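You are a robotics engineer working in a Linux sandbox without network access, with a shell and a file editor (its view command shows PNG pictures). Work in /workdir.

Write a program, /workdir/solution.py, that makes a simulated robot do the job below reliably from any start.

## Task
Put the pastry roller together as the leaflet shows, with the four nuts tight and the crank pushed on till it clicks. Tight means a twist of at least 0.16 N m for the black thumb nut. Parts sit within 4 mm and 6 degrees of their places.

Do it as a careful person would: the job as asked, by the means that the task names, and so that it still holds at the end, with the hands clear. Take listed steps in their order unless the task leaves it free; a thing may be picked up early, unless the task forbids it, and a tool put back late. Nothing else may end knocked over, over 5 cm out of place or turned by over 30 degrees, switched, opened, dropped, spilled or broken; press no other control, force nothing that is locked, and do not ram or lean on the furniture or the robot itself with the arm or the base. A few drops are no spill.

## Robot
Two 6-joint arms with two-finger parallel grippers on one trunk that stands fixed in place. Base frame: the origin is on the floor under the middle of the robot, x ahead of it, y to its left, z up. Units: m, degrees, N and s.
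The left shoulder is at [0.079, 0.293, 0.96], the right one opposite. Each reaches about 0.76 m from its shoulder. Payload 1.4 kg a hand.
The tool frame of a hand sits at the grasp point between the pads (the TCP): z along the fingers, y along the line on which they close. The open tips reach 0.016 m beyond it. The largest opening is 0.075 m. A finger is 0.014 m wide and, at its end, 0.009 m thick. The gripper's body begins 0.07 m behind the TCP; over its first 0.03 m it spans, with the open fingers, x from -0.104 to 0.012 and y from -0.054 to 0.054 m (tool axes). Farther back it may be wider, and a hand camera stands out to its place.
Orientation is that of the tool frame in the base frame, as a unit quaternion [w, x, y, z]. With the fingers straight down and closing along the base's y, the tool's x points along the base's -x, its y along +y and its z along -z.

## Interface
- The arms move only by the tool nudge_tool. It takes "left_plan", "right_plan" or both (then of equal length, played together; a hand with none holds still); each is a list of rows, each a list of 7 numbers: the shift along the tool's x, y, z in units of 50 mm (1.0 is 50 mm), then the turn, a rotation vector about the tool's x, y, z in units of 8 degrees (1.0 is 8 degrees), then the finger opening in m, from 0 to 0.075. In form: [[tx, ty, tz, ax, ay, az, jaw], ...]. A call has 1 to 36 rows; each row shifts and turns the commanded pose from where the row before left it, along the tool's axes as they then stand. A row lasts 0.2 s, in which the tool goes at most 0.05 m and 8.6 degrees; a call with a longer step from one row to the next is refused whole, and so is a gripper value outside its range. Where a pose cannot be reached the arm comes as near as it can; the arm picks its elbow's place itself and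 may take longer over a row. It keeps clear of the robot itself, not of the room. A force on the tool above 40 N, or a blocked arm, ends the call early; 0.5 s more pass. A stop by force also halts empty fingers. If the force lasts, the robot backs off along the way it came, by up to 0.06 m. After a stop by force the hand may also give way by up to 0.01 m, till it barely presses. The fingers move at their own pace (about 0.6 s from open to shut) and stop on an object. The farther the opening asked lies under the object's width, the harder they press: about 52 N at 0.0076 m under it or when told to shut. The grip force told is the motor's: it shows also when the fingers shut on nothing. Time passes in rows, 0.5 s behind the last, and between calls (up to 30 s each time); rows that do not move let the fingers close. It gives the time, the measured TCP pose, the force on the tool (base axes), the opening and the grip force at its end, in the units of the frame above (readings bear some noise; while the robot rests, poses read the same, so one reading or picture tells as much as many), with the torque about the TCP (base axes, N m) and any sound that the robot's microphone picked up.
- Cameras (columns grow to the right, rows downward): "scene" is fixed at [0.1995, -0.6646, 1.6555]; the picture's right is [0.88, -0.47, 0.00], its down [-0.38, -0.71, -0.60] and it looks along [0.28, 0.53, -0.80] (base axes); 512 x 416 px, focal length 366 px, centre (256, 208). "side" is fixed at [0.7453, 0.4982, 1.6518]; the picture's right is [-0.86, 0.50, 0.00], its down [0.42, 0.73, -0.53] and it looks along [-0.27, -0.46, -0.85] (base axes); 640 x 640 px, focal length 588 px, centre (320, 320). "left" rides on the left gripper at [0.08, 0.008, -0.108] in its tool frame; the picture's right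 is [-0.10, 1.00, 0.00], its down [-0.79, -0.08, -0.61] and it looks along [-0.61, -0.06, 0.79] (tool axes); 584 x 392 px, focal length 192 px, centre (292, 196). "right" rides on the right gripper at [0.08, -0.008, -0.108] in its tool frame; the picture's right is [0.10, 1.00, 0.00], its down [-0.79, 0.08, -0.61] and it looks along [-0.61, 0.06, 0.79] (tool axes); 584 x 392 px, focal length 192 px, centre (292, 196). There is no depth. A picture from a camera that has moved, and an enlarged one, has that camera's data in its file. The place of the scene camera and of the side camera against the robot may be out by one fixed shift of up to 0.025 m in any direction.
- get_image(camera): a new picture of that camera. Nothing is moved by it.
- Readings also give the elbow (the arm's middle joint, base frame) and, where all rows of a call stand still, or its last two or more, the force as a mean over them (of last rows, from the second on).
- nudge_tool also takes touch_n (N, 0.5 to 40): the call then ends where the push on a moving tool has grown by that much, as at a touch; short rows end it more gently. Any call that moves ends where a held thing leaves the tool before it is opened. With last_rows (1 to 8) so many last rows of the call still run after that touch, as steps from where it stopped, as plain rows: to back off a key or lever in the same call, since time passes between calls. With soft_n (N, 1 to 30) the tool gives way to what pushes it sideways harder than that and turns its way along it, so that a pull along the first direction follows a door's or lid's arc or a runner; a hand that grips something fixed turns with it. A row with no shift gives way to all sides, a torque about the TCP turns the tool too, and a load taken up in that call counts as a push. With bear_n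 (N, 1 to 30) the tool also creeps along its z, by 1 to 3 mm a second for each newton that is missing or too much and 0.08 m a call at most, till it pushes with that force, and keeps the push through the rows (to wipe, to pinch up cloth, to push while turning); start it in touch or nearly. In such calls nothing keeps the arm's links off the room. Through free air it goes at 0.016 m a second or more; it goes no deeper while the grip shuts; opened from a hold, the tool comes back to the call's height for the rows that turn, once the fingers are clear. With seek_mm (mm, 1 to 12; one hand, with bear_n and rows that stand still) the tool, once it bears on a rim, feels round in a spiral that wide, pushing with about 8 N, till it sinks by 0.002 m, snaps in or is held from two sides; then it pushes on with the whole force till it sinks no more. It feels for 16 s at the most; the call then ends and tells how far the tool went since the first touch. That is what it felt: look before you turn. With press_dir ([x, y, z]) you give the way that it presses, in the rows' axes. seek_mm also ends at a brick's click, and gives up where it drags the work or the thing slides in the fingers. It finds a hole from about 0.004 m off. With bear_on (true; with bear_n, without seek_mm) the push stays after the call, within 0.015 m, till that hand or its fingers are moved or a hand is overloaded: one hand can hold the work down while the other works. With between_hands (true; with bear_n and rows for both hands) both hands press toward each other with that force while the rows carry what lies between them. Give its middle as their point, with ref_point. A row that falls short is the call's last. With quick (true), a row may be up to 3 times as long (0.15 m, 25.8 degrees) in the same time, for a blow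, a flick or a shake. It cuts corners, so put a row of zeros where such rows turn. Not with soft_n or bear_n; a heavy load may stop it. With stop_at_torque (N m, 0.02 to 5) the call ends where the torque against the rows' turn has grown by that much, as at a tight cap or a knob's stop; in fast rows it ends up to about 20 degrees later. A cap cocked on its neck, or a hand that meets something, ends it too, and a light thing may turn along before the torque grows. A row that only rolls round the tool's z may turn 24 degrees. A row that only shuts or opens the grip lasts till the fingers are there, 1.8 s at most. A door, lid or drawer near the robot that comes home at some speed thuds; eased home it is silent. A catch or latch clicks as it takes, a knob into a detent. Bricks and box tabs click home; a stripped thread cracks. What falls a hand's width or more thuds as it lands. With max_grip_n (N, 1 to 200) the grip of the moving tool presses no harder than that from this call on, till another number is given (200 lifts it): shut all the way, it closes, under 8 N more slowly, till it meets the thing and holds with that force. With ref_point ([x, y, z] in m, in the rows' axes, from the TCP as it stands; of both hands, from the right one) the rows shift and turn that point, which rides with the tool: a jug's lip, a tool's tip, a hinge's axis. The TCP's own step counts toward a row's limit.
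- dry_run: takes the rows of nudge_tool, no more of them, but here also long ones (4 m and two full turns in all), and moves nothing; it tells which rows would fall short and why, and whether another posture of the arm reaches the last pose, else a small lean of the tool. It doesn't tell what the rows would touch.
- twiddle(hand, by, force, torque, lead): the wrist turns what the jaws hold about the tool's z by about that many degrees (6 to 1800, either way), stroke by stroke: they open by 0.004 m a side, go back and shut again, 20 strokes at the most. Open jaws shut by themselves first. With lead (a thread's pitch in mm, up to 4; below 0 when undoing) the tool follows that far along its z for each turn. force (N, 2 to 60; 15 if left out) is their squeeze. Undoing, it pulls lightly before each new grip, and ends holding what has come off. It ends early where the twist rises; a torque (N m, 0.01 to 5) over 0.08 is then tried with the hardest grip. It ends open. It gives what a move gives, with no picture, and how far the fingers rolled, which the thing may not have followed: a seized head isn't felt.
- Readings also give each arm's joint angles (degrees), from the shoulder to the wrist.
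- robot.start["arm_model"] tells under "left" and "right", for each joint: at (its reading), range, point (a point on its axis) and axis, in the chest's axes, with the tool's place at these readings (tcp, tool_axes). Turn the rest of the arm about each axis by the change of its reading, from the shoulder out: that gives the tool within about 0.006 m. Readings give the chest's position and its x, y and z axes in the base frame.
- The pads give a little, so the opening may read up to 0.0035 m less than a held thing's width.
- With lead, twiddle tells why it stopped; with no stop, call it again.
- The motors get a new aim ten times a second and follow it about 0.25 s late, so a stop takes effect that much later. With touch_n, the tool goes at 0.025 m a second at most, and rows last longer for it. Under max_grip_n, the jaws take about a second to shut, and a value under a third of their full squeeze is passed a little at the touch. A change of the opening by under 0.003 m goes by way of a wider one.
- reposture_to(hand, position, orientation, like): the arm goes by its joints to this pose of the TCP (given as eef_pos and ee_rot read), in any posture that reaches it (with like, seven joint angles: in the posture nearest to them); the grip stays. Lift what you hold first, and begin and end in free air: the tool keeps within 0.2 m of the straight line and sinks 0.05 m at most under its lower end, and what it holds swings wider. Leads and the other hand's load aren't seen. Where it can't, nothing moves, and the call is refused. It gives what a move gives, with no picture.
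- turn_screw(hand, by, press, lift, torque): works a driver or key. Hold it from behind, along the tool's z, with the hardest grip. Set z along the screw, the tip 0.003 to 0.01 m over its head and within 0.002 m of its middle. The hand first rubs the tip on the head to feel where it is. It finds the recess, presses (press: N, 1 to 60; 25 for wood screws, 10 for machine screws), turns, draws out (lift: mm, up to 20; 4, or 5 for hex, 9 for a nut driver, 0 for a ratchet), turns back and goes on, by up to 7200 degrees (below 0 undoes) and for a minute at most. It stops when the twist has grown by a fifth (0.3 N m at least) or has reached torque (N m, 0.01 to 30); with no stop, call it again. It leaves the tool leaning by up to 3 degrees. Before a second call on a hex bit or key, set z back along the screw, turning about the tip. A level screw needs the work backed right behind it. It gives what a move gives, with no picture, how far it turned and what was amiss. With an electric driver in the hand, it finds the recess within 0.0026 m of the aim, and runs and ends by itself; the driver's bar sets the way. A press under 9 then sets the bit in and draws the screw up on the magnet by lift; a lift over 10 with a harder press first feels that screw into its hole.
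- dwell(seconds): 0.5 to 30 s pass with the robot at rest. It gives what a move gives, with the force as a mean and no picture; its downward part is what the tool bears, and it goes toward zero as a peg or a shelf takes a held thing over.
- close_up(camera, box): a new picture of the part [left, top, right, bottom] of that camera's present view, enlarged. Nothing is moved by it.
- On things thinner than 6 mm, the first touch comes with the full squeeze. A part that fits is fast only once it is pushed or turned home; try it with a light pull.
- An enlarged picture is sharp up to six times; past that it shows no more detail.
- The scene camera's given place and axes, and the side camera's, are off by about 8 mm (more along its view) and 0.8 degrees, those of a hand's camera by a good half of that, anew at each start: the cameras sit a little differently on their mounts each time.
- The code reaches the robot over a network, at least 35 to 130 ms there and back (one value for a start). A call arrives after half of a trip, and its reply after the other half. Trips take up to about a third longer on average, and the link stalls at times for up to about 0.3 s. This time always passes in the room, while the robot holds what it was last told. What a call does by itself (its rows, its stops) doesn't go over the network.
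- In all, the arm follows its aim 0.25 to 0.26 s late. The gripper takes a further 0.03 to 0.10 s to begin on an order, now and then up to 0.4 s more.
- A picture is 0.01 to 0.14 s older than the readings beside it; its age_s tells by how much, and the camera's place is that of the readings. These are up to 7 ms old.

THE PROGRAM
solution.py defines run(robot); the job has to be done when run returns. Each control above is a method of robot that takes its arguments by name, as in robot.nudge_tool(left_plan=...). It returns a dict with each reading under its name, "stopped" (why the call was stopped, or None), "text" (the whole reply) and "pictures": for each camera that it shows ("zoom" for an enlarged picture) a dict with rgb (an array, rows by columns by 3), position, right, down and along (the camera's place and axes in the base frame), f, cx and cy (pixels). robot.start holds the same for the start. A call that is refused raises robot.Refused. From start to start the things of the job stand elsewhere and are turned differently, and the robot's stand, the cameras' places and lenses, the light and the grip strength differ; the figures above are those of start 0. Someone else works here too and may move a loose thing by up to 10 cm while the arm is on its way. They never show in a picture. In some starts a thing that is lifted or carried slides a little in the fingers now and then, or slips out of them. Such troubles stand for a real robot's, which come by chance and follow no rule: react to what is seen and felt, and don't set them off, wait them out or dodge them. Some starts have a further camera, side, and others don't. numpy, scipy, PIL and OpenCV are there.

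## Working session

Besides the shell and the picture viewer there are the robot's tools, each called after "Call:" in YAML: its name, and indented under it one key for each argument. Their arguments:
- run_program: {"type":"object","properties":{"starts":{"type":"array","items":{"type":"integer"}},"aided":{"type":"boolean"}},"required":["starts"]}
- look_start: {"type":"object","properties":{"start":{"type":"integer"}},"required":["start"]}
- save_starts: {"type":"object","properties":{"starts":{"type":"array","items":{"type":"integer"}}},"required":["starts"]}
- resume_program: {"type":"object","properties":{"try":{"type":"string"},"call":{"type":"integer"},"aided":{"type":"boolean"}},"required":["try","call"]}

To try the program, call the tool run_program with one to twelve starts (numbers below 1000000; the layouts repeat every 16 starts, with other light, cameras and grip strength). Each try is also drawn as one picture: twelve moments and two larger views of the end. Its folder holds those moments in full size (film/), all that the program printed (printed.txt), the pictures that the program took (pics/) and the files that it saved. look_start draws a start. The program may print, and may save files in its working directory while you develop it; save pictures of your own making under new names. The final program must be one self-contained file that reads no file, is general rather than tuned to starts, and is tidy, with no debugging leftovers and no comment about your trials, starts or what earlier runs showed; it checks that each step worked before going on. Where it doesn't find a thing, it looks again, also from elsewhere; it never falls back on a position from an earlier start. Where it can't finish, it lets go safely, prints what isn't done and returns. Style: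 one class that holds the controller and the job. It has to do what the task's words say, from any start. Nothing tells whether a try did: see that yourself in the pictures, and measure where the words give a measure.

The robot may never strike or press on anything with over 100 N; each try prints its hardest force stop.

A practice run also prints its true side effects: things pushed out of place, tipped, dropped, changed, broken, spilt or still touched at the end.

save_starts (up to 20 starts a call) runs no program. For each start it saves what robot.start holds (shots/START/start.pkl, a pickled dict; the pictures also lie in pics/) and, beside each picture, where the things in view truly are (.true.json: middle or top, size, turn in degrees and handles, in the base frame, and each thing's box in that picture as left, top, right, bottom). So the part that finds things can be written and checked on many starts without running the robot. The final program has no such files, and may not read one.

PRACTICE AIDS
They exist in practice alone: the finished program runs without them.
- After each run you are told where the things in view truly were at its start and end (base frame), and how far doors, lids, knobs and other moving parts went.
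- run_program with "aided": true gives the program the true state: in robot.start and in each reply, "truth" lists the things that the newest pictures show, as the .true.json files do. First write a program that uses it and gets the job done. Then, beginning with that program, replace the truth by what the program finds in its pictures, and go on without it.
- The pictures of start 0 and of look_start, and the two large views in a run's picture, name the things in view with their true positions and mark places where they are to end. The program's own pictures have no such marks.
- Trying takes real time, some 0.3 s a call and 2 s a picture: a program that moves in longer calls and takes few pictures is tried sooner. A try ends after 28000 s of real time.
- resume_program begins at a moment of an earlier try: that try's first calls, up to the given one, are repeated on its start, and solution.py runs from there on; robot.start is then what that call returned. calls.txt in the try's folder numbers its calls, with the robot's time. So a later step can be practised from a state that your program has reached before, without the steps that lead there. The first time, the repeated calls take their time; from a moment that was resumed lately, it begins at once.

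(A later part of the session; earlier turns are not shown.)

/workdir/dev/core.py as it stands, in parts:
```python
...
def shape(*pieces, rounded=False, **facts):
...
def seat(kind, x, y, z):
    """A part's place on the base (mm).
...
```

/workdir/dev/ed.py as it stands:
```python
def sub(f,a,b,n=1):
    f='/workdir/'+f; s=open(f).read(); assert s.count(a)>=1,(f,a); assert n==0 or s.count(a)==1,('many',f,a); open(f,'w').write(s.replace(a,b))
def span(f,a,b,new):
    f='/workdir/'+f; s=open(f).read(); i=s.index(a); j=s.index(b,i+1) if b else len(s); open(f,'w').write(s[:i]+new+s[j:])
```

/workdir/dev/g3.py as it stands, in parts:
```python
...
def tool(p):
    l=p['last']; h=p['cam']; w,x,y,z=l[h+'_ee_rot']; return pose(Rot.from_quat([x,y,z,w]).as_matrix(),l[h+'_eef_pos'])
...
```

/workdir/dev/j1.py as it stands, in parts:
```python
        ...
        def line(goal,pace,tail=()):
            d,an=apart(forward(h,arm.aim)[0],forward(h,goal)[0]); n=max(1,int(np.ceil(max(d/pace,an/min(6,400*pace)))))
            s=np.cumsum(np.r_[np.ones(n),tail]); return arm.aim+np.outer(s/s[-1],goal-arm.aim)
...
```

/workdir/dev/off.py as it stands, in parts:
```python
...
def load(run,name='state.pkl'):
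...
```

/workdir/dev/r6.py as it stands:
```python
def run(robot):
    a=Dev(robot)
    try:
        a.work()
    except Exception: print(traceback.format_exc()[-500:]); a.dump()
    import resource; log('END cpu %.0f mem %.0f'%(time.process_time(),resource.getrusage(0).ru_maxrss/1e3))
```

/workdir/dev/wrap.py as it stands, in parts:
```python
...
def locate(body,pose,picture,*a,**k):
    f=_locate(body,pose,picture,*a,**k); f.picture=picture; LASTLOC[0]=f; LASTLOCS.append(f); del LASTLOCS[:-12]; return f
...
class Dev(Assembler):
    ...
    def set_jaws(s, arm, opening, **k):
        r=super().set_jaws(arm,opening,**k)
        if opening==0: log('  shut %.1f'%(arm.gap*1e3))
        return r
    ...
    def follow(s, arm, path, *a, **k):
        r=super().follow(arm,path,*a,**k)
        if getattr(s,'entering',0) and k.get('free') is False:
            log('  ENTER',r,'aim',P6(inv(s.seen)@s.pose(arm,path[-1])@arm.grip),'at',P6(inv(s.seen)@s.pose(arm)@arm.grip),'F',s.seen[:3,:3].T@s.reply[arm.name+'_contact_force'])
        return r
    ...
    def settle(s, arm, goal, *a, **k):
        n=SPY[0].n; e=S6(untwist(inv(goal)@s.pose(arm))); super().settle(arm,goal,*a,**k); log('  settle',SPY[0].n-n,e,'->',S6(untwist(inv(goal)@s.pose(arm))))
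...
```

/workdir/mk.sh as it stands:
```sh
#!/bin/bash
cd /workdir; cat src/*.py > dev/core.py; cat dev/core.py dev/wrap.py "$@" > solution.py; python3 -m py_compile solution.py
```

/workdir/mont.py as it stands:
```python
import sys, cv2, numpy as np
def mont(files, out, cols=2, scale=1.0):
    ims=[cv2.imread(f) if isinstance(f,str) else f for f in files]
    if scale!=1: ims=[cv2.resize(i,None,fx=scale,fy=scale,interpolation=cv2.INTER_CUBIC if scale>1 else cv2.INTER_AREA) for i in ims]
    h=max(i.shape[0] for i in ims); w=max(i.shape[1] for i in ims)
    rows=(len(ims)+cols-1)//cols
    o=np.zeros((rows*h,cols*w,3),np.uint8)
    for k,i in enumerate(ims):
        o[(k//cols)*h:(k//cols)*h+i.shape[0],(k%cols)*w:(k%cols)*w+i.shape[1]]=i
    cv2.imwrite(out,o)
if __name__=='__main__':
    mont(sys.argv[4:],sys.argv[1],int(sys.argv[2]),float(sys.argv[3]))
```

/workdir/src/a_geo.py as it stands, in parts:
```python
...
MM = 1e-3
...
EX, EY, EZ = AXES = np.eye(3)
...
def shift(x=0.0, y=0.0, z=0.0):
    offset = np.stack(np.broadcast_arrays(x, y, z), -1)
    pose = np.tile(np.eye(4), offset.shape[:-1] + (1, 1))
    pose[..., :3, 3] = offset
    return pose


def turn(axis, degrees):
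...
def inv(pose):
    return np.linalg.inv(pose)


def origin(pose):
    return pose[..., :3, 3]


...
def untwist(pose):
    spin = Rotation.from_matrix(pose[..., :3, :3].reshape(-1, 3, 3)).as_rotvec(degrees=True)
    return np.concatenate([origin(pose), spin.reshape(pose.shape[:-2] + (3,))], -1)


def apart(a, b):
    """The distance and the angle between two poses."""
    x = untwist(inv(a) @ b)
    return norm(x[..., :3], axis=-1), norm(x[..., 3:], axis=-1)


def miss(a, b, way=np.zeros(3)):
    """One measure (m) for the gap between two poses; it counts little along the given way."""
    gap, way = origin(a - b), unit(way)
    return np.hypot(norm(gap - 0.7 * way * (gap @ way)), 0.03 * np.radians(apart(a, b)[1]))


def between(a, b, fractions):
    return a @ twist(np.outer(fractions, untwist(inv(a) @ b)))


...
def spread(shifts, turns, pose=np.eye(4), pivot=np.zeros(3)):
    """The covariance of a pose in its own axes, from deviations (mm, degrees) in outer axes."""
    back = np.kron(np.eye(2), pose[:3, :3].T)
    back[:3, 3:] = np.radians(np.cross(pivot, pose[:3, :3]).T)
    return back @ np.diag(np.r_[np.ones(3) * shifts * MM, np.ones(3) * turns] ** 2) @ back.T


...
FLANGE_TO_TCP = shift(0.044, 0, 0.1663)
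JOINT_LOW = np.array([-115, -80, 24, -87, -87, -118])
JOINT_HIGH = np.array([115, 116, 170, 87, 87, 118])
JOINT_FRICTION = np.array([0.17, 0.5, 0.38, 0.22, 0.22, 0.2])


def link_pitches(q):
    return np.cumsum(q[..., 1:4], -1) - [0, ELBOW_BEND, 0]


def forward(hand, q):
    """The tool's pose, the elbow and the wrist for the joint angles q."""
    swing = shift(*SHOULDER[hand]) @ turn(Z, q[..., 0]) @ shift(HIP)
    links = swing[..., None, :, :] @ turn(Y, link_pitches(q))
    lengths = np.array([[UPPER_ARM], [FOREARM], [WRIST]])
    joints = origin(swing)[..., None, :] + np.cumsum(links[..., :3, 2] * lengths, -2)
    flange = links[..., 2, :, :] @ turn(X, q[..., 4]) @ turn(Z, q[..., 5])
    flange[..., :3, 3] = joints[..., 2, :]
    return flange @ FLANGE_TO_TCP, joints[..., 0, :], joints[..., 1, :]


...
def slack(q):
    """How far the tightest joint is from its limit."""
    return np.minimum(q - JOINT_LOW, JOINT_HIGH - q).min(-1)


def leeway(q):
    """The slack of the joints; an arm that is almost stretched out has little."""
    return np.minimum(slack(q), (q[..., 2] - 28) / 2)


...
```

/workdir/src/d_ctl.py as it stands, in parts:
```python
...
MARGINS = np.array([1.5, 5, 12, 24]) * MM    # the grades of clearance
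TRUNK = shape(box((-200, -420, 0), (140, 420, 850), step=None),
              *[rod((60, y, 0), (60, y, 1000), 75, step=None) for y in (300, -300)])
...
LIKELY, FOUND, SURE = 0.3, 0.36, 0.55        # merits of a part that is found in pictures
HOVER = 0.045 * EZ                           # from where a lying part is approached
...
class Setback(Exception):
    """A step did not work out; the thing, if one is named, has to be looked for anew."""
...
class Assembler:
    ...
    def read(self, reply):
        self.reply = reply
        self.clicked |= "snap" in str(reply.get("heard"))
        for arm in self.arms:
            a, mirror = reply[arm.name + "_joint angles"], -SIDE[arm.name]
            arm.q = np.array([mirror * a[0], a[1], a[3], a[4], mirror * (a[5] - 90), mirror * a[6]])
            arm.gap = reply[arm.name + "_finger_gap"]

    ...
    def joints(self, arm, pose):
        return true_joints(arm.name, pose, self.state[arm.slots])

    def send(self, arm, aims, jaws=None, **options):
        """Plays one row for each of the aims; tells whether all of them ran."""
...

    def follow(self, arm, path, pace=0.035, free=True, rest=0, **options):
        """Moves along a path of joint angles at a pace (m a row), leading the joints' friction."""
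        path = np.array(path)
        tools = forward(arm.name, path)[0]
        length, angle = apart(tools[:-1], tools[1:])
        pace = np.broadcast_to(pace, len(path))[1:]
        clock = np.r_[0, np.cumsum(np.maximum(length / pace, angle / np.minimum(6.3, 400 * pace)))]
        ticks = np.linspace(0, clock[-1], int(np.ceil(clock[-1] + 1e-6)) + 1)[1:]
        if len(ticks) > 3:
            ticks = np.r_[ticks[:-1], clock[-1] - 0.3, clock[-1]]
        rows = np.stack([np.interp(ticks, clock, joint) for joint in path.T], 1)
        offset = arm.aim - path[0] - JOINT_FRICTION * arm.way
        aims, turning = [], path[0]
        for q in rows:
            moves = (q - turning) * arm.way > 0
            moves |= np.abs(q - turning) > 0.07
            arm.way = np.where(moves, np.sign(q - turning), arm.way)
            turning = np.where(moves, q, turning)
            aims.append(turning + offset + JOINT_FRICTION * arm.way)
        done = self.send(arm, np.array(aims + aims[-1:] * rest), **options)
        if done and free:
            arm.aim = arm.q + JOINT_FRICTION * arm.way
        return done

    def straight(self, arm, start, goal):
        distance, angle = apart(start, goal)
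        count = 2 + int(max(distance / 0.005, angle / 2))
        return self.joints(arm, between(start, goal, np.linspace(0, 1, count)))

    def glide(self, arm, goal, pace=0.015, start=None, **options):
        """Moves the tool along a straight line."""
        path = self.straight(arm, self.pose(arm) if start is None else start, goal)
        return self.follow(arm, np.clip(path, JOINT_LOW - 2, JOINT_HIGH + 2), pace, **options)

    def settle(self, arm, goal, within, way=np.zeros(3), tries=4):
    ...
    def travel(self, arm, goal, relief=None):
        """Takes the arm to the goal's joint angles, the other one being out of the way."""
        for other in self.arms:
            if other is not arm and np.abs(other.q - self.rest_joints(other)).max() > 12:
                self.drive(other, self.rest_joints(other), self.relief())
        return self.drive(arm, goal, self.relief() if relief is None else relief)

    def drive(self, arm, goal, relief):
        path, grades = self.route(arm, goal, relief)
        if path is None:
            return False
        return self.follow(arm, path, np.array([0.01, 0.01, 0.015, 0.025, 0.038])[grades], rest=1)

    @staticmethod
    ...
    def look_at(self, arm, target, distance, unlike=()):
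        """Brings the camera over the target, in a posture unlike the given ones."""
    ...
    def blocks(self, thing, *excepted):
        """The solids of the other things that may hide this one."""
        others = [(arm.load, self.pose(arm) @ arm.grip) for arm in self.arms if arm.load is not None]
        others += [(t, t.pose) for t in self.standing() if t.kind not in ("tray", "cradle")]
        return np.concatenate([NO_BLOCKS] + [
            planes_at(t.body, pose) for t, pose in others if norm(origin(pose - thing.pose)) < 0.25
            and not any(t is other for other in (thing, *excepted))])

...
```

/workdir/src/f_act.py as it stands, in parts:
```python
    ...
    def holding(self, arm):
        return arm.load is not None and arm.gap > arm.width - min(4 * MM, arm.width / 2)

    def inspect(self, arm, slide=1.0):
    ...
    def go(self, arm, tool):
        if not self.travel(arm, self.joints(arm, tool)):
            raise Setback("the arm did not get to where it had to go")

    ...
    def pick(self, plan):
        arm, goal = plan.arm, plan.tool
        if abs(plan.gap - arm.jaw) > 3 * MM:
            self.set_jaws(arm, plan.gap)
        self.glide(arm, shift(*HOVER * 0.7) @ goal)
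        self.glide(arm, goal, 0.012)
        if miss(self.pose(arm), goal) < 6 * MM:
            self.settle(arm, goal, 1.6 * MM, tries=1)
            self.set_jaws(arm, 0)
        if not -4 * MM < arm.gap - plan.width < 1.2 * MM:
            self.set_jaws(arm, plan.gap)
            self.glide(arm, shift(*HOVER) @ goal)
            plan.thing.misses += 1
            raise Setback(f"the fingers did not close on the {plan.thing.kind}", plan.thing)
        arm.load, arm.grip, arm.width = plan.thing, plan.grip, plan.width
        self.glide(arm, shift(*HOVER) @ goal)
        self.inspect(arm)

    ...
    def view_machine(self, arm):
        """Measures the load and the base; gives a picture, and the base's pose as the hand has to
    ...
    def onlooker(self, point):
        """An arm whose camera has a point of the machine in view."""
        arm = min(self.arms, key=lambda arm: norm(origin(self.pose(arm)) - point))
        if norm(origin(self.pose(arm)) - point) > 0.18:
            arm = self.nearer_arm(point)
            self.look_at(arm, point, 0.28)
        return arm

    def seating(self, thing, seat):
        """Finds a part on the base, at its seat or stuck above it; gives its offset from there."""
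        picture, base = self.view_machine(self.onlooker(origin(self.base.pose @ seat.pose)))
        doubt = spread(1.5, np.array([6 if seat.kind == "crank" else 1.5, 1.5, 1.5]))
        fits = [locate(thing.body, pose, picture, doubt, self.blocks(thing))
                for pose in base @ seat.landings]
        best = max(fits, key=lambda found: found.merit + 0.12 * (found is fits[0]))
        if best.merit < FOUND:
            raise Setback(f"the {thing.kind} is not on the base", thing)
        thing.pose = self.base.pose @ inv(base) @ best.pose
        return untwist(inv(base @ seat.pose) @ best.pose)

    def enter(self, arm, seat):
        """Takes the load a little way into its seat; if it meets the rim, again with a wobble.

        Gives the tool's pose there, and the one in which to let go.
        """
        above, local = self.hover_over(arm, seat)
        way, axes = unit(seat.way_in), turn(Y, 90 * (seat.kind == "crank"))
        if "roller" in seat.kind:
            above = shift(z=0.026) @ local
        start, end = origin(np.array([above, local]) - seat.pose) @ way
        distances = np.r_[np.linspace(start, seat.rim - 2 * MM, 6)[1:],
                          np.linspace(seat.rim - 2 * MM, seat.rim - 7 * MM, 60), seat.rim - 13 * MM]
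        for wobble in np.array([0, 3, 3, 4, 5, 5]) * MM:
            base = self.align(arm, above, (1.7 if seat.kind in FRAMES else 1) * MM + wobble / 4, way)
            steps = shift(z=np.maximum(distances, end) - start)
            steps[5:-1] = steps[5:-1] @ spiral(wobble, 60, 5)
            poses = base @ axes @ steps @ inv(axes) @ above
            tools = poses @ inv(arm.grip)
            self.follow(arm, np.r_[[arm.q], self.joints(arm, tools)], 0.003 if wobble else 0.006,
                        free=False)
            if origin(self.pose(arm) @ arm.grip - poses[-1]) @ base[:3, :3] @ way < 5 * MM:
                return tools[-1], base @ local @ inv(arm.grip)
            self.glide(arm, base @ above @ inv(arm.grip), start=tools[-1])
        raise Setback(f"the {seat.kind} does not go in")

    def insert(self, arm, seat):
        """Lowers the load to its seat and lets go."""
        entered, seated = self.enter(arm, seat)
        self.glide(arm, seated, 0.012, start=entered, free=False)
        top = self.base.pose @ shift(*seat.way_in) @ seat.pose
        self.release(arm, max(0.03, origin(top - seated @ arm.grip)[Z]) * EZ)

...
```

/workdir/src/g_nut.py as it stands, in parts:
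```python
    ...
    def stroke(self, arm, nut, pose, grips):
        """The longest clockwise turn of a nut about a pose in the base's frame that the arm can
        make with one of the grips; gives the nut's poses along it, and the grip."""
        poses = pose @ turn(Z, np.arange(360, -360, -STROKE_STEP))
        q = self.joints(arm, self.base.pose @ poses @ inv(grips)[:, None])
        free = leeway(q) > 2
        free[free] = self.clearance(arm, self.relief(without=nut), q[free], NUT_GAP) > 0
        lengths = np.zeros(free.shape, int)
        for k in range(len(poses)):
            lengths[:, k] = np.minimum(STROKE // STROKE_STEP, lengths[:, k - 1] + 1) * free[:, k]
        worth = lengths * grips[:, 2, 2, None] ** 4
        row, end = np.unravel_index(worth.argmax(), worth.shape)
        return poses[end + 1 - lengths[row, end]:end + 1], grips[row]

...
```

```bash
cd /workdir && cat src/c_vis.py; cat dev/p1.py
```

```text
# -------------------------------------------------------------------------------------- vision
# A picture has rgb, f, centre, the camera's pose, and the planes of the solids that block its view.

def planes_at(body, pose):
    return body.planes @ inv(pose)


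def hidden(planes, eye, points):
    """Which points lie behind or deep inside one of the solids."""
    if not len(planes) or not len(points):
        return np.zeros(len(points), bool)
    rate = (planes[..., :3].reshape(-1, 3) @ (points - eye).T).reshape(len(planes), 12, -1)
    rate[np.abs(rate) < 1e-12] = 1e-12
    t = -(planes[..., :3] @ eye + planes[..., 3] + 0.4 * MM)[..., None] / rate
    enter, leave = np.where(rate < 0, t, 0).max(1), np.where(rate > 0, t, 1).min(1)
    return (enter < leave).any(0)


def project(picture, points):
    local = (points - origin(picture.pose)) @ picture.pose[:3, :3]
    return local[..., :2] / np.maximum(local[..., 2:], 0.01) * picture.f + picture.centre


def inside(picture, pixels, border=3):
    return ((pixels > border) & (pixels < np.array(picture.rgb.shape[1::-1]) - 1 - border)).all(-1)


def outline(body, pose, picture):
    """The points and tangents of the edges that face the camera, in the body's own frame."""
    eye, edges = origin(inv(pose) @ picture.pose), body.edges
    sight, tangent, radius = eye - edges[:, :3], edges[:, 3:6], edges[:, 12:]
    across = np.cross(tangent, sight)
    sine = np.clip(np.abs(radius) / (norm(across, axis=1, keepdims=True) + 1e-9), 0, 0.99)
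    across, sight = unit(across), unit(sight)
    points = (edges[:, :3] + across * radius * np.sqrt(1 - sine ** 2)
              + np.cross(across, tangent) * np.abs(radius) * sine)
    faces = (sight[:, None] * edges[:, 6:12].reshape(-1, 2, 3)).sum(2)
    facing = (faces.max(1) > 0.08) & (faces.min(1) < (0.1 if body.rounded else 2))
    seen = (facing | (radius[:, 0] != 0)) & (np.abs((sight * tangent).sum(1)) < 0.97)
    seen[seen] = ~hidden(body.planes, eye, points[seen])
    return points[seen], tangent[seen]


def in_view(picture, points, blocks=None):
    seen = inside(picture, project(picture, points))
    blocks = picture.blocks if blocks is None else np.concatenate([picture.blocks, blocks])
    seen[seen] = ~hidden(blocks, origin(picture.pose), points[seen])
    return seen


def painted(body, pose, picture):
    """The spots of paint that face the camera."""
    sight = unit(origin(inv(pose) @ picture.pose) - body.paint[:, :3])
    paint = body.paint[(sight * body.paint[:, 3:6]).sum(1) > 0.2]
    return paint[:, :3], paint[:, 6].astype(int)


def sample(image, pixels):
    pixels = pixels.astype(np.float32)
    return cv2.remap(image, pixels[..., 0], pixels[..., 1], cv2.INTER_LINEAR,
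                     borderMode=cv2.BORDER_REPLICATE)


def edges_near(picture, pixels, tangents, reach):
    """The offsets and strengths of the strongest picture edges across each model edge."""
    stride = max(1.0, reach / 12)
    steps = np.arange(-np.ceil(reach / stride) - 2, np.ceil(reach / stride) + 3) * stride
    across = pixels[:, None] + steps[:, None] * (tangents[:, ::-1] * [-1, 1])[:, None]
    colours = sum(sample(picture.smooth, across + k * tangents[:, None])
                  for k in (-1.5, 0, 1.5)) / 3
    slope = norm(colours[:, 2:] - colours[:, :-2], axis=2) / (norm(colours[:, 1:-1], axis=2) + 60)
    before, here, after = slope[:, :-2], slope[:, 1:-1], slope[:, 2:]
    peak = np.where((here > before) & (here >= after) & (here > 0.02), here, 0)
    bend = np.minimum(before - 2 * here + after, -1e-6)
    offsets = steps[2:-2] + stride * np.clip(0.5 * (before - after) / bend, -0.5, 0.5)
    best = np.argsort(-peak, 1)[:, :4]
    peak = np.take_along_axis(peak, best, 1)
    return np.take_along_axis(offsets, best, 1), peak ** 2 / (peak ** 2 + 0.07 ** 2)


def fit(body, pose, pictures, covariance, widths, blocks=None, mean=None):
    """Moves a body till its edges lie on those of the pictures.

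    The widths (mm) are the ever narrower bands in which edges are looked for.  Gives the pose, the
    share of the edges that were found, the share that was in view, and the pictures' information.
    """
    mean, stiffness = pose if mean is None else mean, inv(covariance)
    found = Record(pose=pose, score=0.0, share=0.0, information=np.zeros((6, 6)))
    for width in widths:
        bands, found.share = [], 0.0
        for picture in pictures:
            points, tangents = outline(body, pose, picture)
            seen = in_view(picture, act(pose, points), blocks)
            if seen.sum() < 8:
                continue
            found.share = max(found.share, seen.mean())
            points, tangents = points[seen], tangents[seen]
            pixels = project(picture, act(pose, points))
            along = unit(project(picture, act(pose, points + tangents * MM)) - pixels)
            depth = np.median(act(inv(picture.pose) @ pose, points)[:, 2])
            sigma = max(0.8, width * MM * picture.f / depth)
            offsets, strength = edges_near(picture, pixels, along, 2.5 * sigma + 1)
            across = along[:, ::-1] * [-1, 1]
            bands.append((picture, points, across, (pixels * across).sum(1)[:, None] + offsets,
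                          strength, sigma))
        if not bands:
            return found
        for _ in range(4):
            information, pull, support = np.zeros((6, 6)), np.zeros(6), []
            for picture, points, across, goals, strength, sigma in bands:
                to_camera = inv(picture.pose) @ pose
                local = act(to_camera, points)
                miss = goals - (project(picture, act(pose, points)) * across).sum(1)[:, None]
                votes = strength * np.exp(-0.5 * (miss / sigma) ** 2)
                total = votes.sum(1)
                weight = total / (total + 0.1) / sigma ** 2 / 3
                slope = np.c_[across, -(across * local[:, :2]).sum(1) / local[:, 2]]
                slope = picture.f / local[:, 2:] * slope @ to_camera[:3, :3]
                slope = np.c_[slope, np.radians(np.cross(points, slope))]
                information += slope.T @ (slope * weight[:, None])
                pull += slope.T @ (weight * (votes * miss).sum(1) / (total + 1e-12))
                support.append(votes.max(1))
            pull += stiffness @ untwist(inv(pose) @ mean)
            pose = pose @ twist(np.linalg.solve(information + stiffness, pull))
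        found.pose, found.score, found.information = pose, np.concatenate(support).mean(), information
    return found


def locate(body, pose, picture, covariance, blocks):
    """The best of several fits that begin as far around the pose as its covariance suggests."""
    best, deviations = None, np.linalg.cholesky(covariance).T
    for step in np.r_[np.zeros((1, 6)), deviations, -deviations]:
        if best and norm(act(twist(step), body.corners) - body.corners, axis=1).max() < 2.5 * MM:
            continue
        found = fit(body, pose @ twist(step), [picture], covariance, (3.5, 2, 1.2, 0.7, 0.45),
                    blocks, pose)
        if best is None or found.score > best.score + 0.01:
            best = found
    best.merit = best.score * (0.65 + 0.35 * colour_match(body, best.pose, picture, blocks))
    return best


def colour_maps(picture):
    """How much each pixel looks like each of the parts' colours."""
    if picture.colours is None:
        rgb = picture.smooth / picture.white + 4
        r, g, b = np.moveaxis(rgb, -1, 0)
        bright = rgb.max(-1) / np.percentile(rgb.max(-1), 70)
        pale = rgb.min(-1) / rgb.max(-1)
        rough = cv2.blur(np.abs(bright - cv2.blur(bright, (9, 9))), (11, 11))
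        picture.colours = np.stack([
            ramp(g / r, 1.08, 1.3) * ramp(g / b, 0.9, 1.05),
            ramp(g / r - b / g, 0.1, 0.25) * ramp(g / r, 0.5, 0.6) * ramp(g / r, 1.25, 1.1),
            ramp(pale, 0.65, 0.78) * ramp(bright, 0.6, 0.95),
            ramp(r / g, 1.7, 2.1),
            ramp(bright, 0.7, 0.45) * ramp(pale, 0.55, 0.7),
            ramp(pale, 0.5, 0.7),
            ramp(pale, 0.5, 0.7) * ramp(rough, 0.015, 0.045),
            ramp(b / r, 0.7, 1.0)]).astype(np.float32)
    return picture.colours


def colour_match(body, pose, picture, blocks=None):
    points, colours = painted(body, pose, picture)
    seen = in_view(picture, act(pose, points), blocks)
    if not seen.any():
        return 0.0
    u, v = project(picture, act(pose, points[seen])).round().astype(int).T
    return float(colour_maps(picture)[colours[seen], v, u].mean())


def edge_maps(picture, reach):
    """For eight directions: how strong an edge of that direction lies near each pixel."""
    level = norm(picture.smooth, axis=2) + 60
    dx, dy = (cv2.Sobel(picture.smooth, cv2.CV_32F, *order, ksize=1) for order in ((1, 0), (0, 1)))
    xx, xy, yy = (cv2.GaussianBlur((a * b).sum(2) / level ** 2, (0, 0), 0.8)
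                  for a, b in ((dx, dx), (dx, dy), (dy, dy)))
    power, direction = np.hypot(xx - yy, 2 * xy), np.arctan2(2 * xy, xx - yy)
    strength = power / (power + 0.08 ** 2)
    disc = cv2.getStructuringElement(cv2.MORPH_ELLIPSE, (2 * max(1, round(reach / 2)) + 1,) * 2)
    maps = [strength * ramp(-np.cos(direction - k * np.pi / 4), 0.3, 0.9) for k in range(8)]
    return np.stack([cv2.GaussianBlur(cv2.dilate(m.astype(np.float32), disc), (0, 0), reach / 3)
                     for m in maps])


def open_view(picture):
    """Which pixels the hand leaves free."""
    height, width = picture.rgb.shape[:2]
    v, u = grid(np.arange(2, height, 4), np.arange(2, width, 4))
    rays = np.c_[(np.c_[u, v] - picture.centre) / picture.f, np.ones(len(u))]
    free = ~hidden(picture.blocks, origin(picture.pose), act(picture.pose, rays))
    free = free.reshape(len(range(2, height, 4)), -1).astype(np.uint8)
    return cv2.resize(cv2.erode(free, None), (width, height), interpolation=cv2.INTER_NEAREST) > 0


def sweep(body, rest, picture, area, count):
    """The best few poses of a body that rests as given, anywhere in the area (x0, x1, y0, y1)."""
    grain, colours = body.grain * MM, colour_maps(picture)
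    anchor = act(rest, np.array([body.anchor[:3]]) * MM)[0]
    places = np.stack(grid(np.arange(*area[:2], grain), np.arange(*area[2:], grain), anchor[2:]), 1)
    places = places[inside(picture, project(picture, places))]
    u, v = project(picture, places).astype(int).T
    places = places[cv2.blur(colours[body.anchor[3]], (5, 5))[v, u] > 0.35]
    places = places[in_view(picture, places)]
    if not len(places):
        return []
    depth = np.median(norm(places - origin(picture.pose), axis=1))
    free = open_view(picture)
    edges = np.where(free, edge_maps(picture, max(2.0, grain * picture.f / depth)), 0.3)
    edges, colours = (np.pad(maps, ((0, 0), (1, 1), (1, 1)))
                      for maps in (edges, np.where(free, colours, 0.3)))
    size = norm(act(rest, body.corners)[:, :2] - anchor[:2], axis=1).max()
    period = body.period if abs(rest[2, 2]) > 0.9 else 360
    yaws = np.linspace(0, period, 1 + int(np.radians(period) * size / grain / 1.5), endpoint=False)
    poses = turn(Z, yaws) @ shift(*-anchor) @ rest
    scores = np.zeros((len(places), len(yaws)))
    cells = np.unique(np.floor(places[:, :2] / 0.14), axis=0, return_inverse=True)[1].ravel()
    sketch = Record(**{**vars(body), "edges": body.edges[::len(body.edges) // 110 + 1]})

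    def gather(maps, layers, points, where):
        u, v = np.moveaxis(project(picture, where[:, None] + points) + 1.5, -1, 0).astype(int)
        return maps[layers, v.clip(0, maps.shape[1] - 1), u.clip(0, maps.shape[2] - 1)].mean(1)

    for cell in range(cells.max() + 1):
        members = np.flatnonzero(cells == cell)
        middle = places[members].mean(0)
        for k, pose in enumerate(poses):
            if k % (1 + len(poses) // 30) == 0:
                points, tangents = outline(sketch, shift(*middle) @ pose, picture)
                dabs, hues = painted(body, shift(*middle) @ pose, picture)
            marks, ahead = act(pose, points), act(pose, points + tangents * MM)
            du, dv = (project(picture, middle + ahead) - project(picture, middle + marks)).T
            bins = np.round(np.arctan2(dv, du) * 8 / np.pi).astype(int) % 8
            few = slice(None, None, len(marks) // 10 + 1)
            likely = members[gather(edges, bins[few], marks[few], places[members]) > 0.2]
            if len(likely):
                scores[likely, k] = (gather(edges, bins, marks, places[likely])
                                     * (0.3 + gather(colours, hues, act(pose, dabs), places[likely])))
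    best = []
    while len(best) < count and scores.max() > 0.3:
        i, k = np.unravel_index(scores.argmax(), scores.shape)
        best.append(shift(*places[i]) @ poses[k])
        near = norm(places - places[i], axis=1) < max(0.02, 0.45 * min(size, 0.08))
        alike = np.abs((yaws - yaws[k] + period / 2) % max(period, 1) - period / 2) < 35
        scores[np.ix_(near, alike)] = 0
    return best


from off import *
def surveyed(run):
    d=pickle.load(open(f'runs/{run}/state.pkl','rb')); s=Assembler(Fake()); s.state,s.doubt=d['state'],d['doubt']
    s.things=[thing_at(t['kind'],t['pose']) for t in pickle.load(open(f'runs/{run}/things.pkl','rb'))]; s.base=s.things[0]
    for t in sorted([t for t in s.things if t.kind=='short roller'],key=lambda t:t.pose[0,3])[:1]: t.kind='long roller'; t.body=SHAPES[t.kind]
    level=np.zeros(MAP_SIZE,np.uint8); corners=np.concatenate([act(t.pose,t.body.corners) for t in s.things])[:,1::-1]
    s.level=cv2.fillConvexPoly(level,cv2.convexHull(np.round((corners-MAP_CORNER[::-1])/CELL).astype(np.int32)),1)>0
    return s
def simulate(s,name,first=0):
    out=[]; t00=time.time()
    for k,st in enumerate(LEAFLET):
        places=s.places_of(st); txt=st.kind[:4]+':'; things=s.loose(st.kind)
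        if not things: out.append(txt+'NONE'); continue
        thing=things[0]
        for _ in range(4*(k>=first)):
            p=s.plan_fetch(things,places)
            if not np.isfinite(p.cost): txt+=' NOPLAN'+str([list(map(int,P6(t.pose)[[0,1,3]])) for t in things]); break
            a=p.arm; a.load,a.grip,a.width=p.thing,p.grip,p.width; things=[p.thing]; thing=p.thing
            txt+=' %s%.0f/s%.0f/t%.0f/w%.0f'%(a.name[0].upper(),p.cost,p.skew,np.degrees(np.arccos(-p.tool[2,2])),p.width*1e3)
            G=s.plan_place(a,places)
            if G is not None:
                txt+=' t%.0f'%(np.degrees(np.arccos(-(G@inv(a.grip))[2,2])))
                if st.kind=='nut':
                    txt+=' %d'%(3*len(s.stroke(a,thing,shift(z=.008)@st.pose,a.grip[None])[0])); a.load=None
                    grips=inv(shift(z=12.5*MM)@hanging(0,np.array([0,10,-10,20,-20,30,-30]))@shift(z=-PAD))
                    for b in s.arms: ps,g=s.stroke(b,thing,st.pose,grips); txt+=' %s%d@%.0f'%(b.name[0],3*len(ps),np.degrees(np.arccos(-g[2,2])))
                a.load=None; break
            S=s.stands(p.thing,places,s.relief(floor=-1)); G=s.plan_place(a,S); a.load=None
            if G is None: txt+=' NOSTAND'; break
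            p.thing.pose=G
        thing.seat=st.pose; thing.pose=s.base.pose@st.pose
        if k>=first: out.append(txt)
    print(name,'%.0fs'%(time.time()-t00),'base',P6(s.base.pose)[[0,1,3]],' | '.join(out),flush=True)
if __name__=='__main__':
  for run in sys.argv[2:]: simulate(surveyed(run),run[4:],int(sys.argv[1]))
```

```bash
cd /workdir && cat > /tmp/e1.py <<'EOF'
import sys; sys.path.insert(0,'/workdir/dev')
from ed import *
# 1 friction
sub('src/a_geo.py','''JOINT_LOW = np.array([-115, -80, 24, -87, -87, -118])
JOINT_HIGH = np.array([115, 116, 170, 87, 87, 118])
JOINT_FRICTION = np.array([0.17, 0.5, 0.38, 0.22, 0.22, 0.2])
''','''JOINT_LOW = np.array([-115, -80, 24, -87, -87, -117])
JOINT_HIGH = np.array([115, 116, 170, 87, 87, 117])
OVERRUN = np.array([2, 2, 5, 0.5, 0.5, 0.5])    # how far an aim may lie beyond these limits
''')
sub('src/a_geo.py','''def forward(hand, q):''','''def friction(q):
    """How far each joint trails its aim; at the shoulder that grows with the arm's reach."""
    moment = np.abs(np.sin(np.radians(link_pitches(q))) @ [0.54, 0.315, 0.072])
    return np.array([0.2, 0.16 + moment, 0.48, 0.31, 0.33, 0.3])


def forward(hand, q):''')
sub('src/d_ctl.py','''        offset = arm.aim - path[0] - JOINT_FRICTION * arm.way
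''','''        offset = arm.aim - path[0] - friction(path[0]) * arm.way
''')
sub('src/d_ctl.py','''            aims.append(turning + offset + JOINT_FRICTION * arm.way)
        done = self.send(arm, np.array(aims + aims[-1:] * rest), **options)
        if done and free:
            arm.aim = arm.q + JOINT_FRICTION * arm.way
        return done

    def straight(self, arm, start, goal):
        distance, angle = apart(start, goal)
        count = 2 + int(max(distance / 0.005, angle / 2))
        return self.joints(arm, between(start, goal, np.linspace(0, 1, count)))

    def glide(self, arm, goal, pace=0.015, start=None, **options):
        """Moves the tool along a straight line."""
        path = self.straight(arm, self.pose(arm) if start is None else start, goal)
        return self.follow(arm, np.clip(path, JOINT_LOW - 2, JOINT_HIGH + 2), pace, **options)
''','''            aims.append(turning + offset + friction(turning) * arm.way)
        aims = np.clip(aims + aims[-1:] * rest, JOINT_LOW - OVERRUN, JOINT_HIGH + OVERRUN)
        done = self.send(arm, aims, **options)
        if done and free and arm.load is None:
            arm.aim = 0.75 * arm.aim + 0.25 * (arm.q + friction(arm.q) * arm.way)
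        return done

    def reach(self, arm, poses):
        """Joint angles for some poses; the tool leans outward where it has to."""
        swing, leans = self.joints(arm, poses)[:, 0], np.arange(0, 30, 0.5)[:, None]
        leaning = turn(Z, swing) @ turn(Y, -leans) @ turn(Z, -swing) @ poses
        leaning[..., :3, 3] = origin(poses)
        q = self.joints(arm, leaning)
        best = (slack(q).clip(None, 0) - 0.1 * leans).argmax(0)
        return q[best, np.arange(len(poses))].clip(JOINT_LOW, JOINT_HIGH)

    def straight(self, arm, start, goal):
        distance, angle = apart(start, goal)
        count = 2 + int(max(distance / 0.005, angle / 2))
        return np.r_[[self.joints(arm, start)],
                     self.reach(arm, between(start, goal, np.linspace(0, 1, count)[1:]))]

    def glide(self, arm, goal, pace=0.015, start=None, **options):
        """Moves the tool along a straight line."""
        start = self.pose(arm) if start is None else start
        return self.follow(arm, self.straight(arm, start, goal), pace, **options)
''')
sub('src/f_act.py','''        if not self.travel(arm, self.joints(arm, tool)):''','''        if not self.travel(arm, self.reach(arm, tool[None])[0]):''')
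# 3 stroke
sub('src/g_nut.py','''        q = self.joints(arm, self.base.pose @ poses @ inv(grips)[:, None])
        free = leeway(q) > 2
''','''        tools = self.base.pose @ poses @ inv(grips)[:, None]
        q = self.joints(arm, tools)
        free = np.minimum(leeway(q), leeway(self.joints(arm, shift(z=0.01) @ tools))) > 2
''')
# 4, 5 pick
sub('src/f_act.py','''        return arm.load is not None and arm.gap > arm.width - min(4 * MM, arm.width / 2)
''','''        return arm.load is not None and arm.gap > max(arm.width - 4 * MM, 0.6 * MM)
''')
sub('src/f_act.py','''        self.glide(arm, shift(*HOVER * 0.7) @ goal)
        self.glide(arm, goal, 0.012)
        if miss(self.pose(arm), goal) < 6 * MM:
            self.settle(arm, goal, 1.6 * MM, tries=1)
            self.set_jaws(arm, 0)
        if not -4 * MM < arm.gap - plan.width < 1.2 * MM:
            self.set_jaws(arm, plan.gap)
            self.glide(arm, shift(*HOVER) @ goal)
            plan.thing.misses += 1
            raise Setback(f"the fingers did not close on the {plan.thing.kind}", plan.thing)
        arm.load, arm.grip, arm.width = plan.thing, plan.grip, plan.width
''','''        self.settle(arm, shift(*HOVER * 0.7) @ goal, 2.5 * MM, EZ, tries=3)
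        self.glide(arm, goal, 0.012)
        if miss(self.pose(arm), goal) < 9 * MM:
            self.settle(arm, goal, 1.6 * MM, tries=1)
        if miss(self.pose(arm), goal) < 5 * MM:
            self.set_jaws(arm, 0)
        arm.load, arm.grip, arm.width = plan.thing, plan.grip, plan.width
        if not self.holding(arm) or arm.gap > plan.width + 1.2 * MM:
            arm.load = None
            self.set_jaws(arm, plan.gap)
            self.glide(arm, shift(*HOVER) @ goal)
            plan.thing.misses += 1
            raise Setback(f"the fingers did not close on the {plan.thing.kind}", plan.thing)
''')
# 6 seating
span('src/f_act.py','''        picture, base = self.view_machine(self.onlooker(origin(self.base.pose @ seat.pose)))''','''    def enter(self''','''        place = origin(self.base.pose @ seat.pose)
        doubt = spread(1.5, np.array([6 if seat.kind == "crank" else 1.5, 1.5, 1.5]))
        arm, postures = self.onlooker(place), []
        for _ in range(3):
            if postures:
                self.look_at(arm, place, 0.26, postures)
            picture, base = self.view_machine(arm)
            fits = [locate(thing.body, pose, picture, doubt, self.blocks(thing))
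                    for pose in base @ seat.landings]
            best = max(fits, key=lambda found: found.merit + 0.12 * (found is fits[0]))
            if best.merit > FOUND:
                thing.pose = self.base.pose @ inv(base) @ best.pose
                return untwist(inv(base @ seat.pose) @ best.pose)
            postures.append(arm.q)
        raise Setback(f"the {thing.kind} is not on the base", thing)

''')
EOF
python3 /tmp/e1.py; grep -n "JOINT_FRICTION" src/*.py dev/wrap.py; ls runs | tail -22; dev/L 038_start36 600 760 | tail -60
```

```text
028_start28
029_start28
030_start25
031_start25
032_start19
032_start22
032_start28
032_start29
033_start19
034_start28
035_start28
036_start28
037_start28
038_start32
038_start36
038_start40
038_start47
039_start32
039_start40
040_start36
040_start47
040_start5
[718 1336] glide True off [0.1 -0.6 -8.3 0.7 -0.3 -0.5] F [-4.7, -1.7, -4.4]
[719 1337] release nut [-68.9 29.1 145. -125.6 0.2]
[725 1350] base right pic 725 score 0.51 share 0.60 innov [-0.8 -0.3 -0.2 -0. 0.3 0.1] -> [413.39 -115.93 737.35 -92.16] 
[725 1350] SEATED nut [0.4 -0.1 7.8 0.6 -0.1 -0. ] merits [0.41 0.62]
[726 1350] base right pic 726 score 0.52 share 0.61 innov [-0.8 0. -0.1 0.1 0.3 0. ] -> [413.31 -115.91 737.4 -92.15] 
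[727 1352] glide True off [8.6 4. 15.2 2.2 1.6 -0.6] F [-1.8, -0.8, 2.6]
[728 1353] glide True off [7.5 4.8 14.4 2.6 1.9 -0.6] F [2.5, 2.6, 9.4]
[729 1354] glide True off [7.5 3.1 13.6 2.2 1.9 -0.5] F [2.2, 2.8, 14.4]
[729 1354] settle 2 [3.2 -7.5 -16. 2.2 1.6 -0.6] -> [2.9 -6.2 -14.4 2.2 1.9 -0.5]
[730 1355] shut 0.1
[732 1358] NOTE right hand out of reach, approached as far as the arm can row 1 (row 1: joint 4, 6 at its end (1 is at the shoulder); short by 0.006 m and 0.0 degrees)
[732 1358] glide False off [-0.1 -0.1 -39.9 -0.1 -0. 0. ] F [-1.4, 1.3, 9.1]
[733 1358] base right pic 733 score 0.52 share 0.54 innov [4.6 -1.4 -0.4 -0.3 -0.2 -0.3] -> [413.24 -116.86 737.47 -92.27] 
[733 1358] SEATED nut [0.4 -0.5 6.7 0.9 -0.6 -0. ] merits [0.41 0.66]
[733 1358] SETBACK the nut is not tight
[734 1359] NOTE right hand out of reach, approached as far as the arm can row 1 (row 1: joint 4 at its end (1 is at the shoulder); short by 0.008 m and 0.0 degrees)
[734 1359] glide False off [-0.1 -0.1 -30.4 -0.1 -0. 0. ] F [-1.8, 0.7, 7.6]
[735 1360] NOTE right hand out of reach, approached as far as the arm can row 1 (row 1: joint 4 at its end (1 is at the shoulder); short by 0.009 m and 0.0 degrees)
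[735 1360] glide False off [-0.4 0.7 -29.2 0.1 0. -0.1] F [-0.2, 1.2, 7.6]
[736 1360] NOTE right hand out of reach, approached as far as the arm can row 1 (row 1: joint 4 at its end (1 is at the shoulder); short by 0.009 m and 1.0 degrees)
[736 1360] glide False off [0.3 -0.8 -30.2 0.1 0.1 0.1] F [2.4, 2.6, 9.9]
[737 1361] NOTE right hand out of reach, approached as far as the arm can row 1 (row 1: joint 4 at its end (1 is at the shoulder); short by 0.007 m and 0.0 degrees)
[737 1361] glide False off [0. 0. -30. 0. 0. -0.] F [0.6, 1.7, 7.1]
[738 1362] NOTE right hand out of reach, approached as far as the arm can row 1 (row 1: joint 4 at its end (1 is at the shoulder); short by 0.008 m and 0.0 degrees)
[738 1362] glide False off [0. 0. -30. 0. 0. -0.] F [0.3, 1.4, 6.9]
[738 1362] STEP 12 nut
[740 1364] NOTE right hand out of reach, approached as far as the arm can row 1 (row 1: joint 4 at its end (1 is at the shoulder); short by 0.006 m and 1.0 degrees)
[740 1364] drive failed right [34.5 44.6 56.3 83.6 -10.7 -115.9] [34.44 47.26 47.77 93.05 -10.49 -115.78]
[740 1364] SETBACK the arm did not get to where it had to go
[741 1365] NOTE right hand out of reach, approached as far as the arm can row 1 (row 1: joint 4 at its end (1 is at the shoulder); short by 0.008 m and 0.0 degrees)
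[741 1365] glide False off [-0.8 0.1 -30.2 -0.1 0.1 -0.1] F [4.2, 3.7, 8.7]
[742 1366] NOTE right hand out of reach, approached as far as the arm can row 1 (row 1: joint 4 at its end (1 is at the shoulder); short by 0.008 m and 0.0 degrees)
[742 1366] glide False off [0. 0. -30. -0. -0. 0.] F [2.0, 3.3, 6.8]
[743 1367] NOTE right hand out of reach, approached as far as the arm can row 1 (row 1: joint 4 at its end (1 is at the shoulder); short by 0.008 m and 0.0 degrees)
[743 1367] glide False off [0. 0. -30. -0. -0. 0.] F [2.0, 2.2, 7.9]
[744 1368] NOTE right hand out of reach, approached as far as the arm can row 1 (row 1: joint 4 at its end (1 is at the shoulder); short by 0.008 m and 0.0 degrees)
[744 1368] glide False off [-0.5 -1. -29.9 0.1 -0.1 0.1] F [4.4, 3.5, 7.0]
[745 1368] NOTE right hand out of reach, approached as far as the arm can row 1 (row 1: joint 4 at its end (1 is at the shoulder); short by 0.007 m and 0.0 degrees)
[745 1368] glide False off [-0.3 -0.2 -30. -0.1 -0. 0. ] F [4.0, 2.5, 5.5]
[745 1368] STEP 12 nut
[747 1371] NOTE right hand out of reach, approached as far as the arm can row 1 (row 1: joint 4 at its end (1 is at the shoulder); short by 0.008 m and 1.0 degrees)
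[747 1371] drive failed right [34.6 44.1 57.3 83.5 -10.7 -115.9] [34.44 47.26 47.77 93.05 -10.49 -115.78]
[747 1371] SETBACK the arm did not get to where it had to go
[748 1371] NOTE right hand out of reach, approached as far as the arm can row 1 (row 1: joint 4 at its end (1 is at the shoulder); short by 0.006 m and 0.0 degrees)
[748 1371] glide False off [-0.3 -0.2 -29.2 0. 0. -0. ] F [3.9, 2.5, 5.1]
[749 1372] NOTE right hand out of reach, approached as far as the arm can row 1 (row 1: joint 4 at its end (1 is at the shoulder); short by 0.006 m and 1.0 degrees)
[749 1372] glide False off [-14.6 -10.3 -37. -3.3 -1.9 1.4] F [-0.2, 0.3, 0.4]
[750 1373] NOTE right hand out of reach, approached as far as the arm can row 1 (row 1: joint 4 at its end (1 is at the shoulder); short by 0.009 m and 0.0 degrees)
[750 1373] glide False off [0. 0. -30. 0. 0. 0.] F [0.0, -0.1, 0.5]
[751 1374] NOTE right hand out of reach, approached as far as the arm can row 1 (row 1: joint 4 at its end (1 is at the shoulder); short by 0.009 m and 1.0 degrees)
[751 1374] glide False off [-0. -0.1 -30. 0. 0. 0.1] F [0.1, 0.4, 0.4]
[752 1375] NOTE right hand out of reach, approached as far as the arm can row 1 (row 1: joint 4 at its end (1 is at the shoulder); short by 0.009 m and 0.0 degrees)
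[752 1375] glide False off [-0.1 -0.3 -30.6 0.1 -0.2 -0. ] F [4.5, 3.6, 1.1]
[752 1375] STEP 12 nut
[755 1377] base right pic 755 score 0.49 share 0.60 innov [0.4 1.1 -0.1 0.1 0.1 -0. ] -> [413.38 -117.05 737.49 -92.3 ] 
[755 1377] SEATED nut [-0. -0.5 6.9 0.8 0.1 -0. ] merits [0.38 0.59]
[756 1377] base right pic 756 score 0.49 share 0.60 innov [0.2 0.8 -0.1 0. 0.2 -0. ] -> [413.48 -117.21 737.51 -92.32] 
[757 1379] settle 0 [2. 0.1 0.2 -0.7 -0.2 0.3] -> [2. 0.1 0.2 -0.7 -0.2 0.3]
[758 1380] shut 25.7
[759 1388] stroke 70 (70, False) T [0.53, -0.45, 0.06] F [-2.9, -3.0, -5.2] gap 25.7
```

```bash
cd /workdir && ./mk.sh dev/r6.py && cat > /tmp/q1.py <<'EOF'
import sys; sys.path.insert(0,'/workdir/dev')
from off import *
import glob
for run in ('038_start32','038_start36','038_start40','038_start47'):
    fs=sorted(glob.glob(f'runs/{run}/*.pkl'),key=lambda f:__import__('os').path.getmtime(f))
    d=pickle.load(open(fs[-1],'rb')); q=np.array([x['q'] for x in d['shots']]); print(run,len(q),q.min(0),q.max(0))
    if '36' in run:
        for x in d['shots']:
            if 700<x['n']<760: print(x['n'],x['q'])
st=pickle.load(open('shots/0/start.pkl','rb')); print(st['arm_model']['right'])
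EOF
python3 /tmp/q1.py; sed -n 718,745p runs/038_start36/calls.txt | cut -c1-200
```

```text
038_start32 244 [ -62.8  -10.3   21.7   12.5  -52.7 -116.3] [ 62.9  73.  132.2  87.6  28.9 115.7]
038_start36 276 [ -64.8  -10.3   21.6  -20.   -47.6 -116.1] [ 58.3  73.7 129.7  88.2  36.  102.8]
702 [ 32.5  40.9  55.5  72.   -9.1 -20.3]
708 [ 33.3  47.1  54.2  73.7  -7.4 -20.3]
710 [  34.3   43.1   50.    87.6  -12.9 -100.2]
711 [  34.3   43.1   50.    87.6  -12.9 -100.2]
714 [  34.5   47.3   51.7   87.   -12.2 -100.8]
715 [  34.5   47.3   51.7   87.   -12.2 -100.8]
725 [  34.7   47.2   48.1   87.8  -10.3 -115.9]
726 [  34.7   47.2   48.1   87.8  -10.3 -115.9]
733 [  34.5   44.8   56.1   83.7  -10.6 -115.9]
755 [  34.4   46.    50.6   87.6  -10.6 -115.2]
756 [  34.4   46.    50.6   87.6  -10.6 -115.2]
038_start40 195 [ -72.2  -33.    30.4    5.1  -42.8 -115.6] [ 70.   69.5 147.9  85.4  24.5  92.2]
038_start47 289 [ -75.2  -20.8   22.2   -7.7  -49.  -116.2] [ 65.5  74.4 142.9  86.8  37.5 115.6]
{'at': [-30.48, 5.53, 0.0, 102.86, 71.75, 90.73, -30.35], 'range': [[-148.0, 173.0], [-88.0, 118.0], [0.0, 0.0], [2.0, 175.0], [-88.0, 88.0], [2.0, 178.0], [-118.0, 118.0]], 'point': [[0.06, -0.3, -0.0409], [0.0772, -0.3101, 0.0], [0.0772, -0.3101, 0.0], [0.0992, -0.323, 0.2628], [0.3158, -0.4505, 0.2424], [0.3497, -0.4705, 0.1684], [0.3154, -0.4508, 0.1331]], 'axis': [[0.0, 0.0, 1.0], [0.5072, 0.8618, 0.0], [0.0, 0.0, 0.0], [0.5072, 0.8618, 0.0], [0.5072, 0.8618, 0.0], [-0.8618, 0.5072, 0.0022], [-0.0084, -0.0098, -0.9999]], 'slides': [False, False, False, False, False, False, False], 'tcp': [0.2703, -0.452, 0.0025], 'tool_axes': [[-1.0, 0.0023, 0.0084], [0.0022, 1.0, -0.0099], [-0.0084, -0.0098, -0.9999]]}
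718 1335.8 s nudge_tool
719 1336.8 s nudge_tool
720 1337.9 s nudge_tool
721 1339.1 s nudge_tool
722 1340.6 s nudge_tool
723 1348.5 s nudge_tool
724 1350.1 s nudge_tool
725 1350.2 s close_up
726 1350.4 s close_up
727 1352.1 s nudge_tool
728 1353.0 s nudge_tool
729 1354.0 s nudge_tool
730 1355.4 s nudge_tool
731 1357.0 s nudge_tool
732 1357.8 s nudge_tool
733 1357.8 s close_up
734 1358.8 s nudge_tool
735 1359.7 s nudge_tool
736 1360.5 s nudge_tool
737 1361.3 s nudge_tool
738 1362.1 s nudge_tool
739 1363.5 s nudge_tool
740 1364.3 s nudge_tool
741 1365.1 s nudge_tool
742 1365.9 s nudge_tool
743 1366.8 s nudge_tool
744 1367.6 s nudge_tool
745 1368.4 s nudge_tool
```

```bash
cd /workdir && cat > /tmp/e2.py <<'EOF'
import sys,re; sys.path.insert(0,'/workdir/dev')
from ed import *
sub('src/d_ctl.py','pace=0.035, free=True, rest=0','pace=0.035, rest=0')
sub('src/d_ctl.py','''        aims = np.clip(aims + aims[-1:] * rest, JOINT_LOW - OVERRUN, JOINT_HIGH + OVERRUN)
        done = self.send(arm, aims, **options)
        if done and free and arm.load is None:
            arm.aim = 0.75 * arm.aim + 0.25 * (arm.q + friction(arm.q) * arm.way)
        return done
''','''        aims = np.clip(aims + aims[-1:] * rest, JOINT_LOW - OVERRUN, JOINT_HIGH + OVERRUN)
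        return self.send(arm, aims, **options)
''')
sub('src/d_ctl.py','''        if path is None:
            return False
        return self.follow(arm, path, np.array([0.01, 0.01, 0.015, 0.025, 0.038])[grades], rest=1)
''','''        if path is None or not self.follow(arm, path, PACES[grades], rest=1):
            return False
        if arm.load is None:
            arm.aim = (arm.aim + arm.q + friction(arm.q) * arm.way) / 2
        return True
''')
sub('src/d_ctl.py','''TRUNK = shape(''','''PACES = np.array([10, 10, 15, 25, 38]) * MM    # the length of a row at each of them
TRUNK = shape(''')
for f in ('f_act','g_nut','h_crank','i_job'):
    p='/workdir/src/%s.py'%f; s=open(p).read(); s=re.sub(r',\s*free=False','',s); open(p,'w').write(s)
sub('dev/wrap.py',"k.get('free') is False","len(path)==67")
EOF
python3 /tmp/e2.py; grep -n "free=" src/*.py; cat > dev/x1.py <<'EOF'
def run(robot):
    s=robot.start
    def show(r,t): print(t,r['t'],r['right_joint angles'],r['right_eef_pos'],r['right_contact_force'],r.get('stopped'),[ (k,v) for k,v in r.items() if 'reach' in k])
    show(s,'start')
    r=robot.nudge_tool(right_plan=[[0,0,-0.3,0,0,0,0.044]]*2); show(r,'up')
    try:
        r=robot.reposture_to(hand='right',position=list(r['right_eef_pos']),orientation=list(r['right_ee_rot']),like=list(r['right_joint angles'])); show(r,'repo'); print(r['text'][:400])
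    except robot.Refused as e: print('refused',e)
    for k in range(3):
        r=robot.nudge_tool(right_plan=[[0,0,-0.2,0,0,0,0.044]]); show(r,'up')
EOF
./mk.sh dev/x1.py
```

```text
(no output)
```

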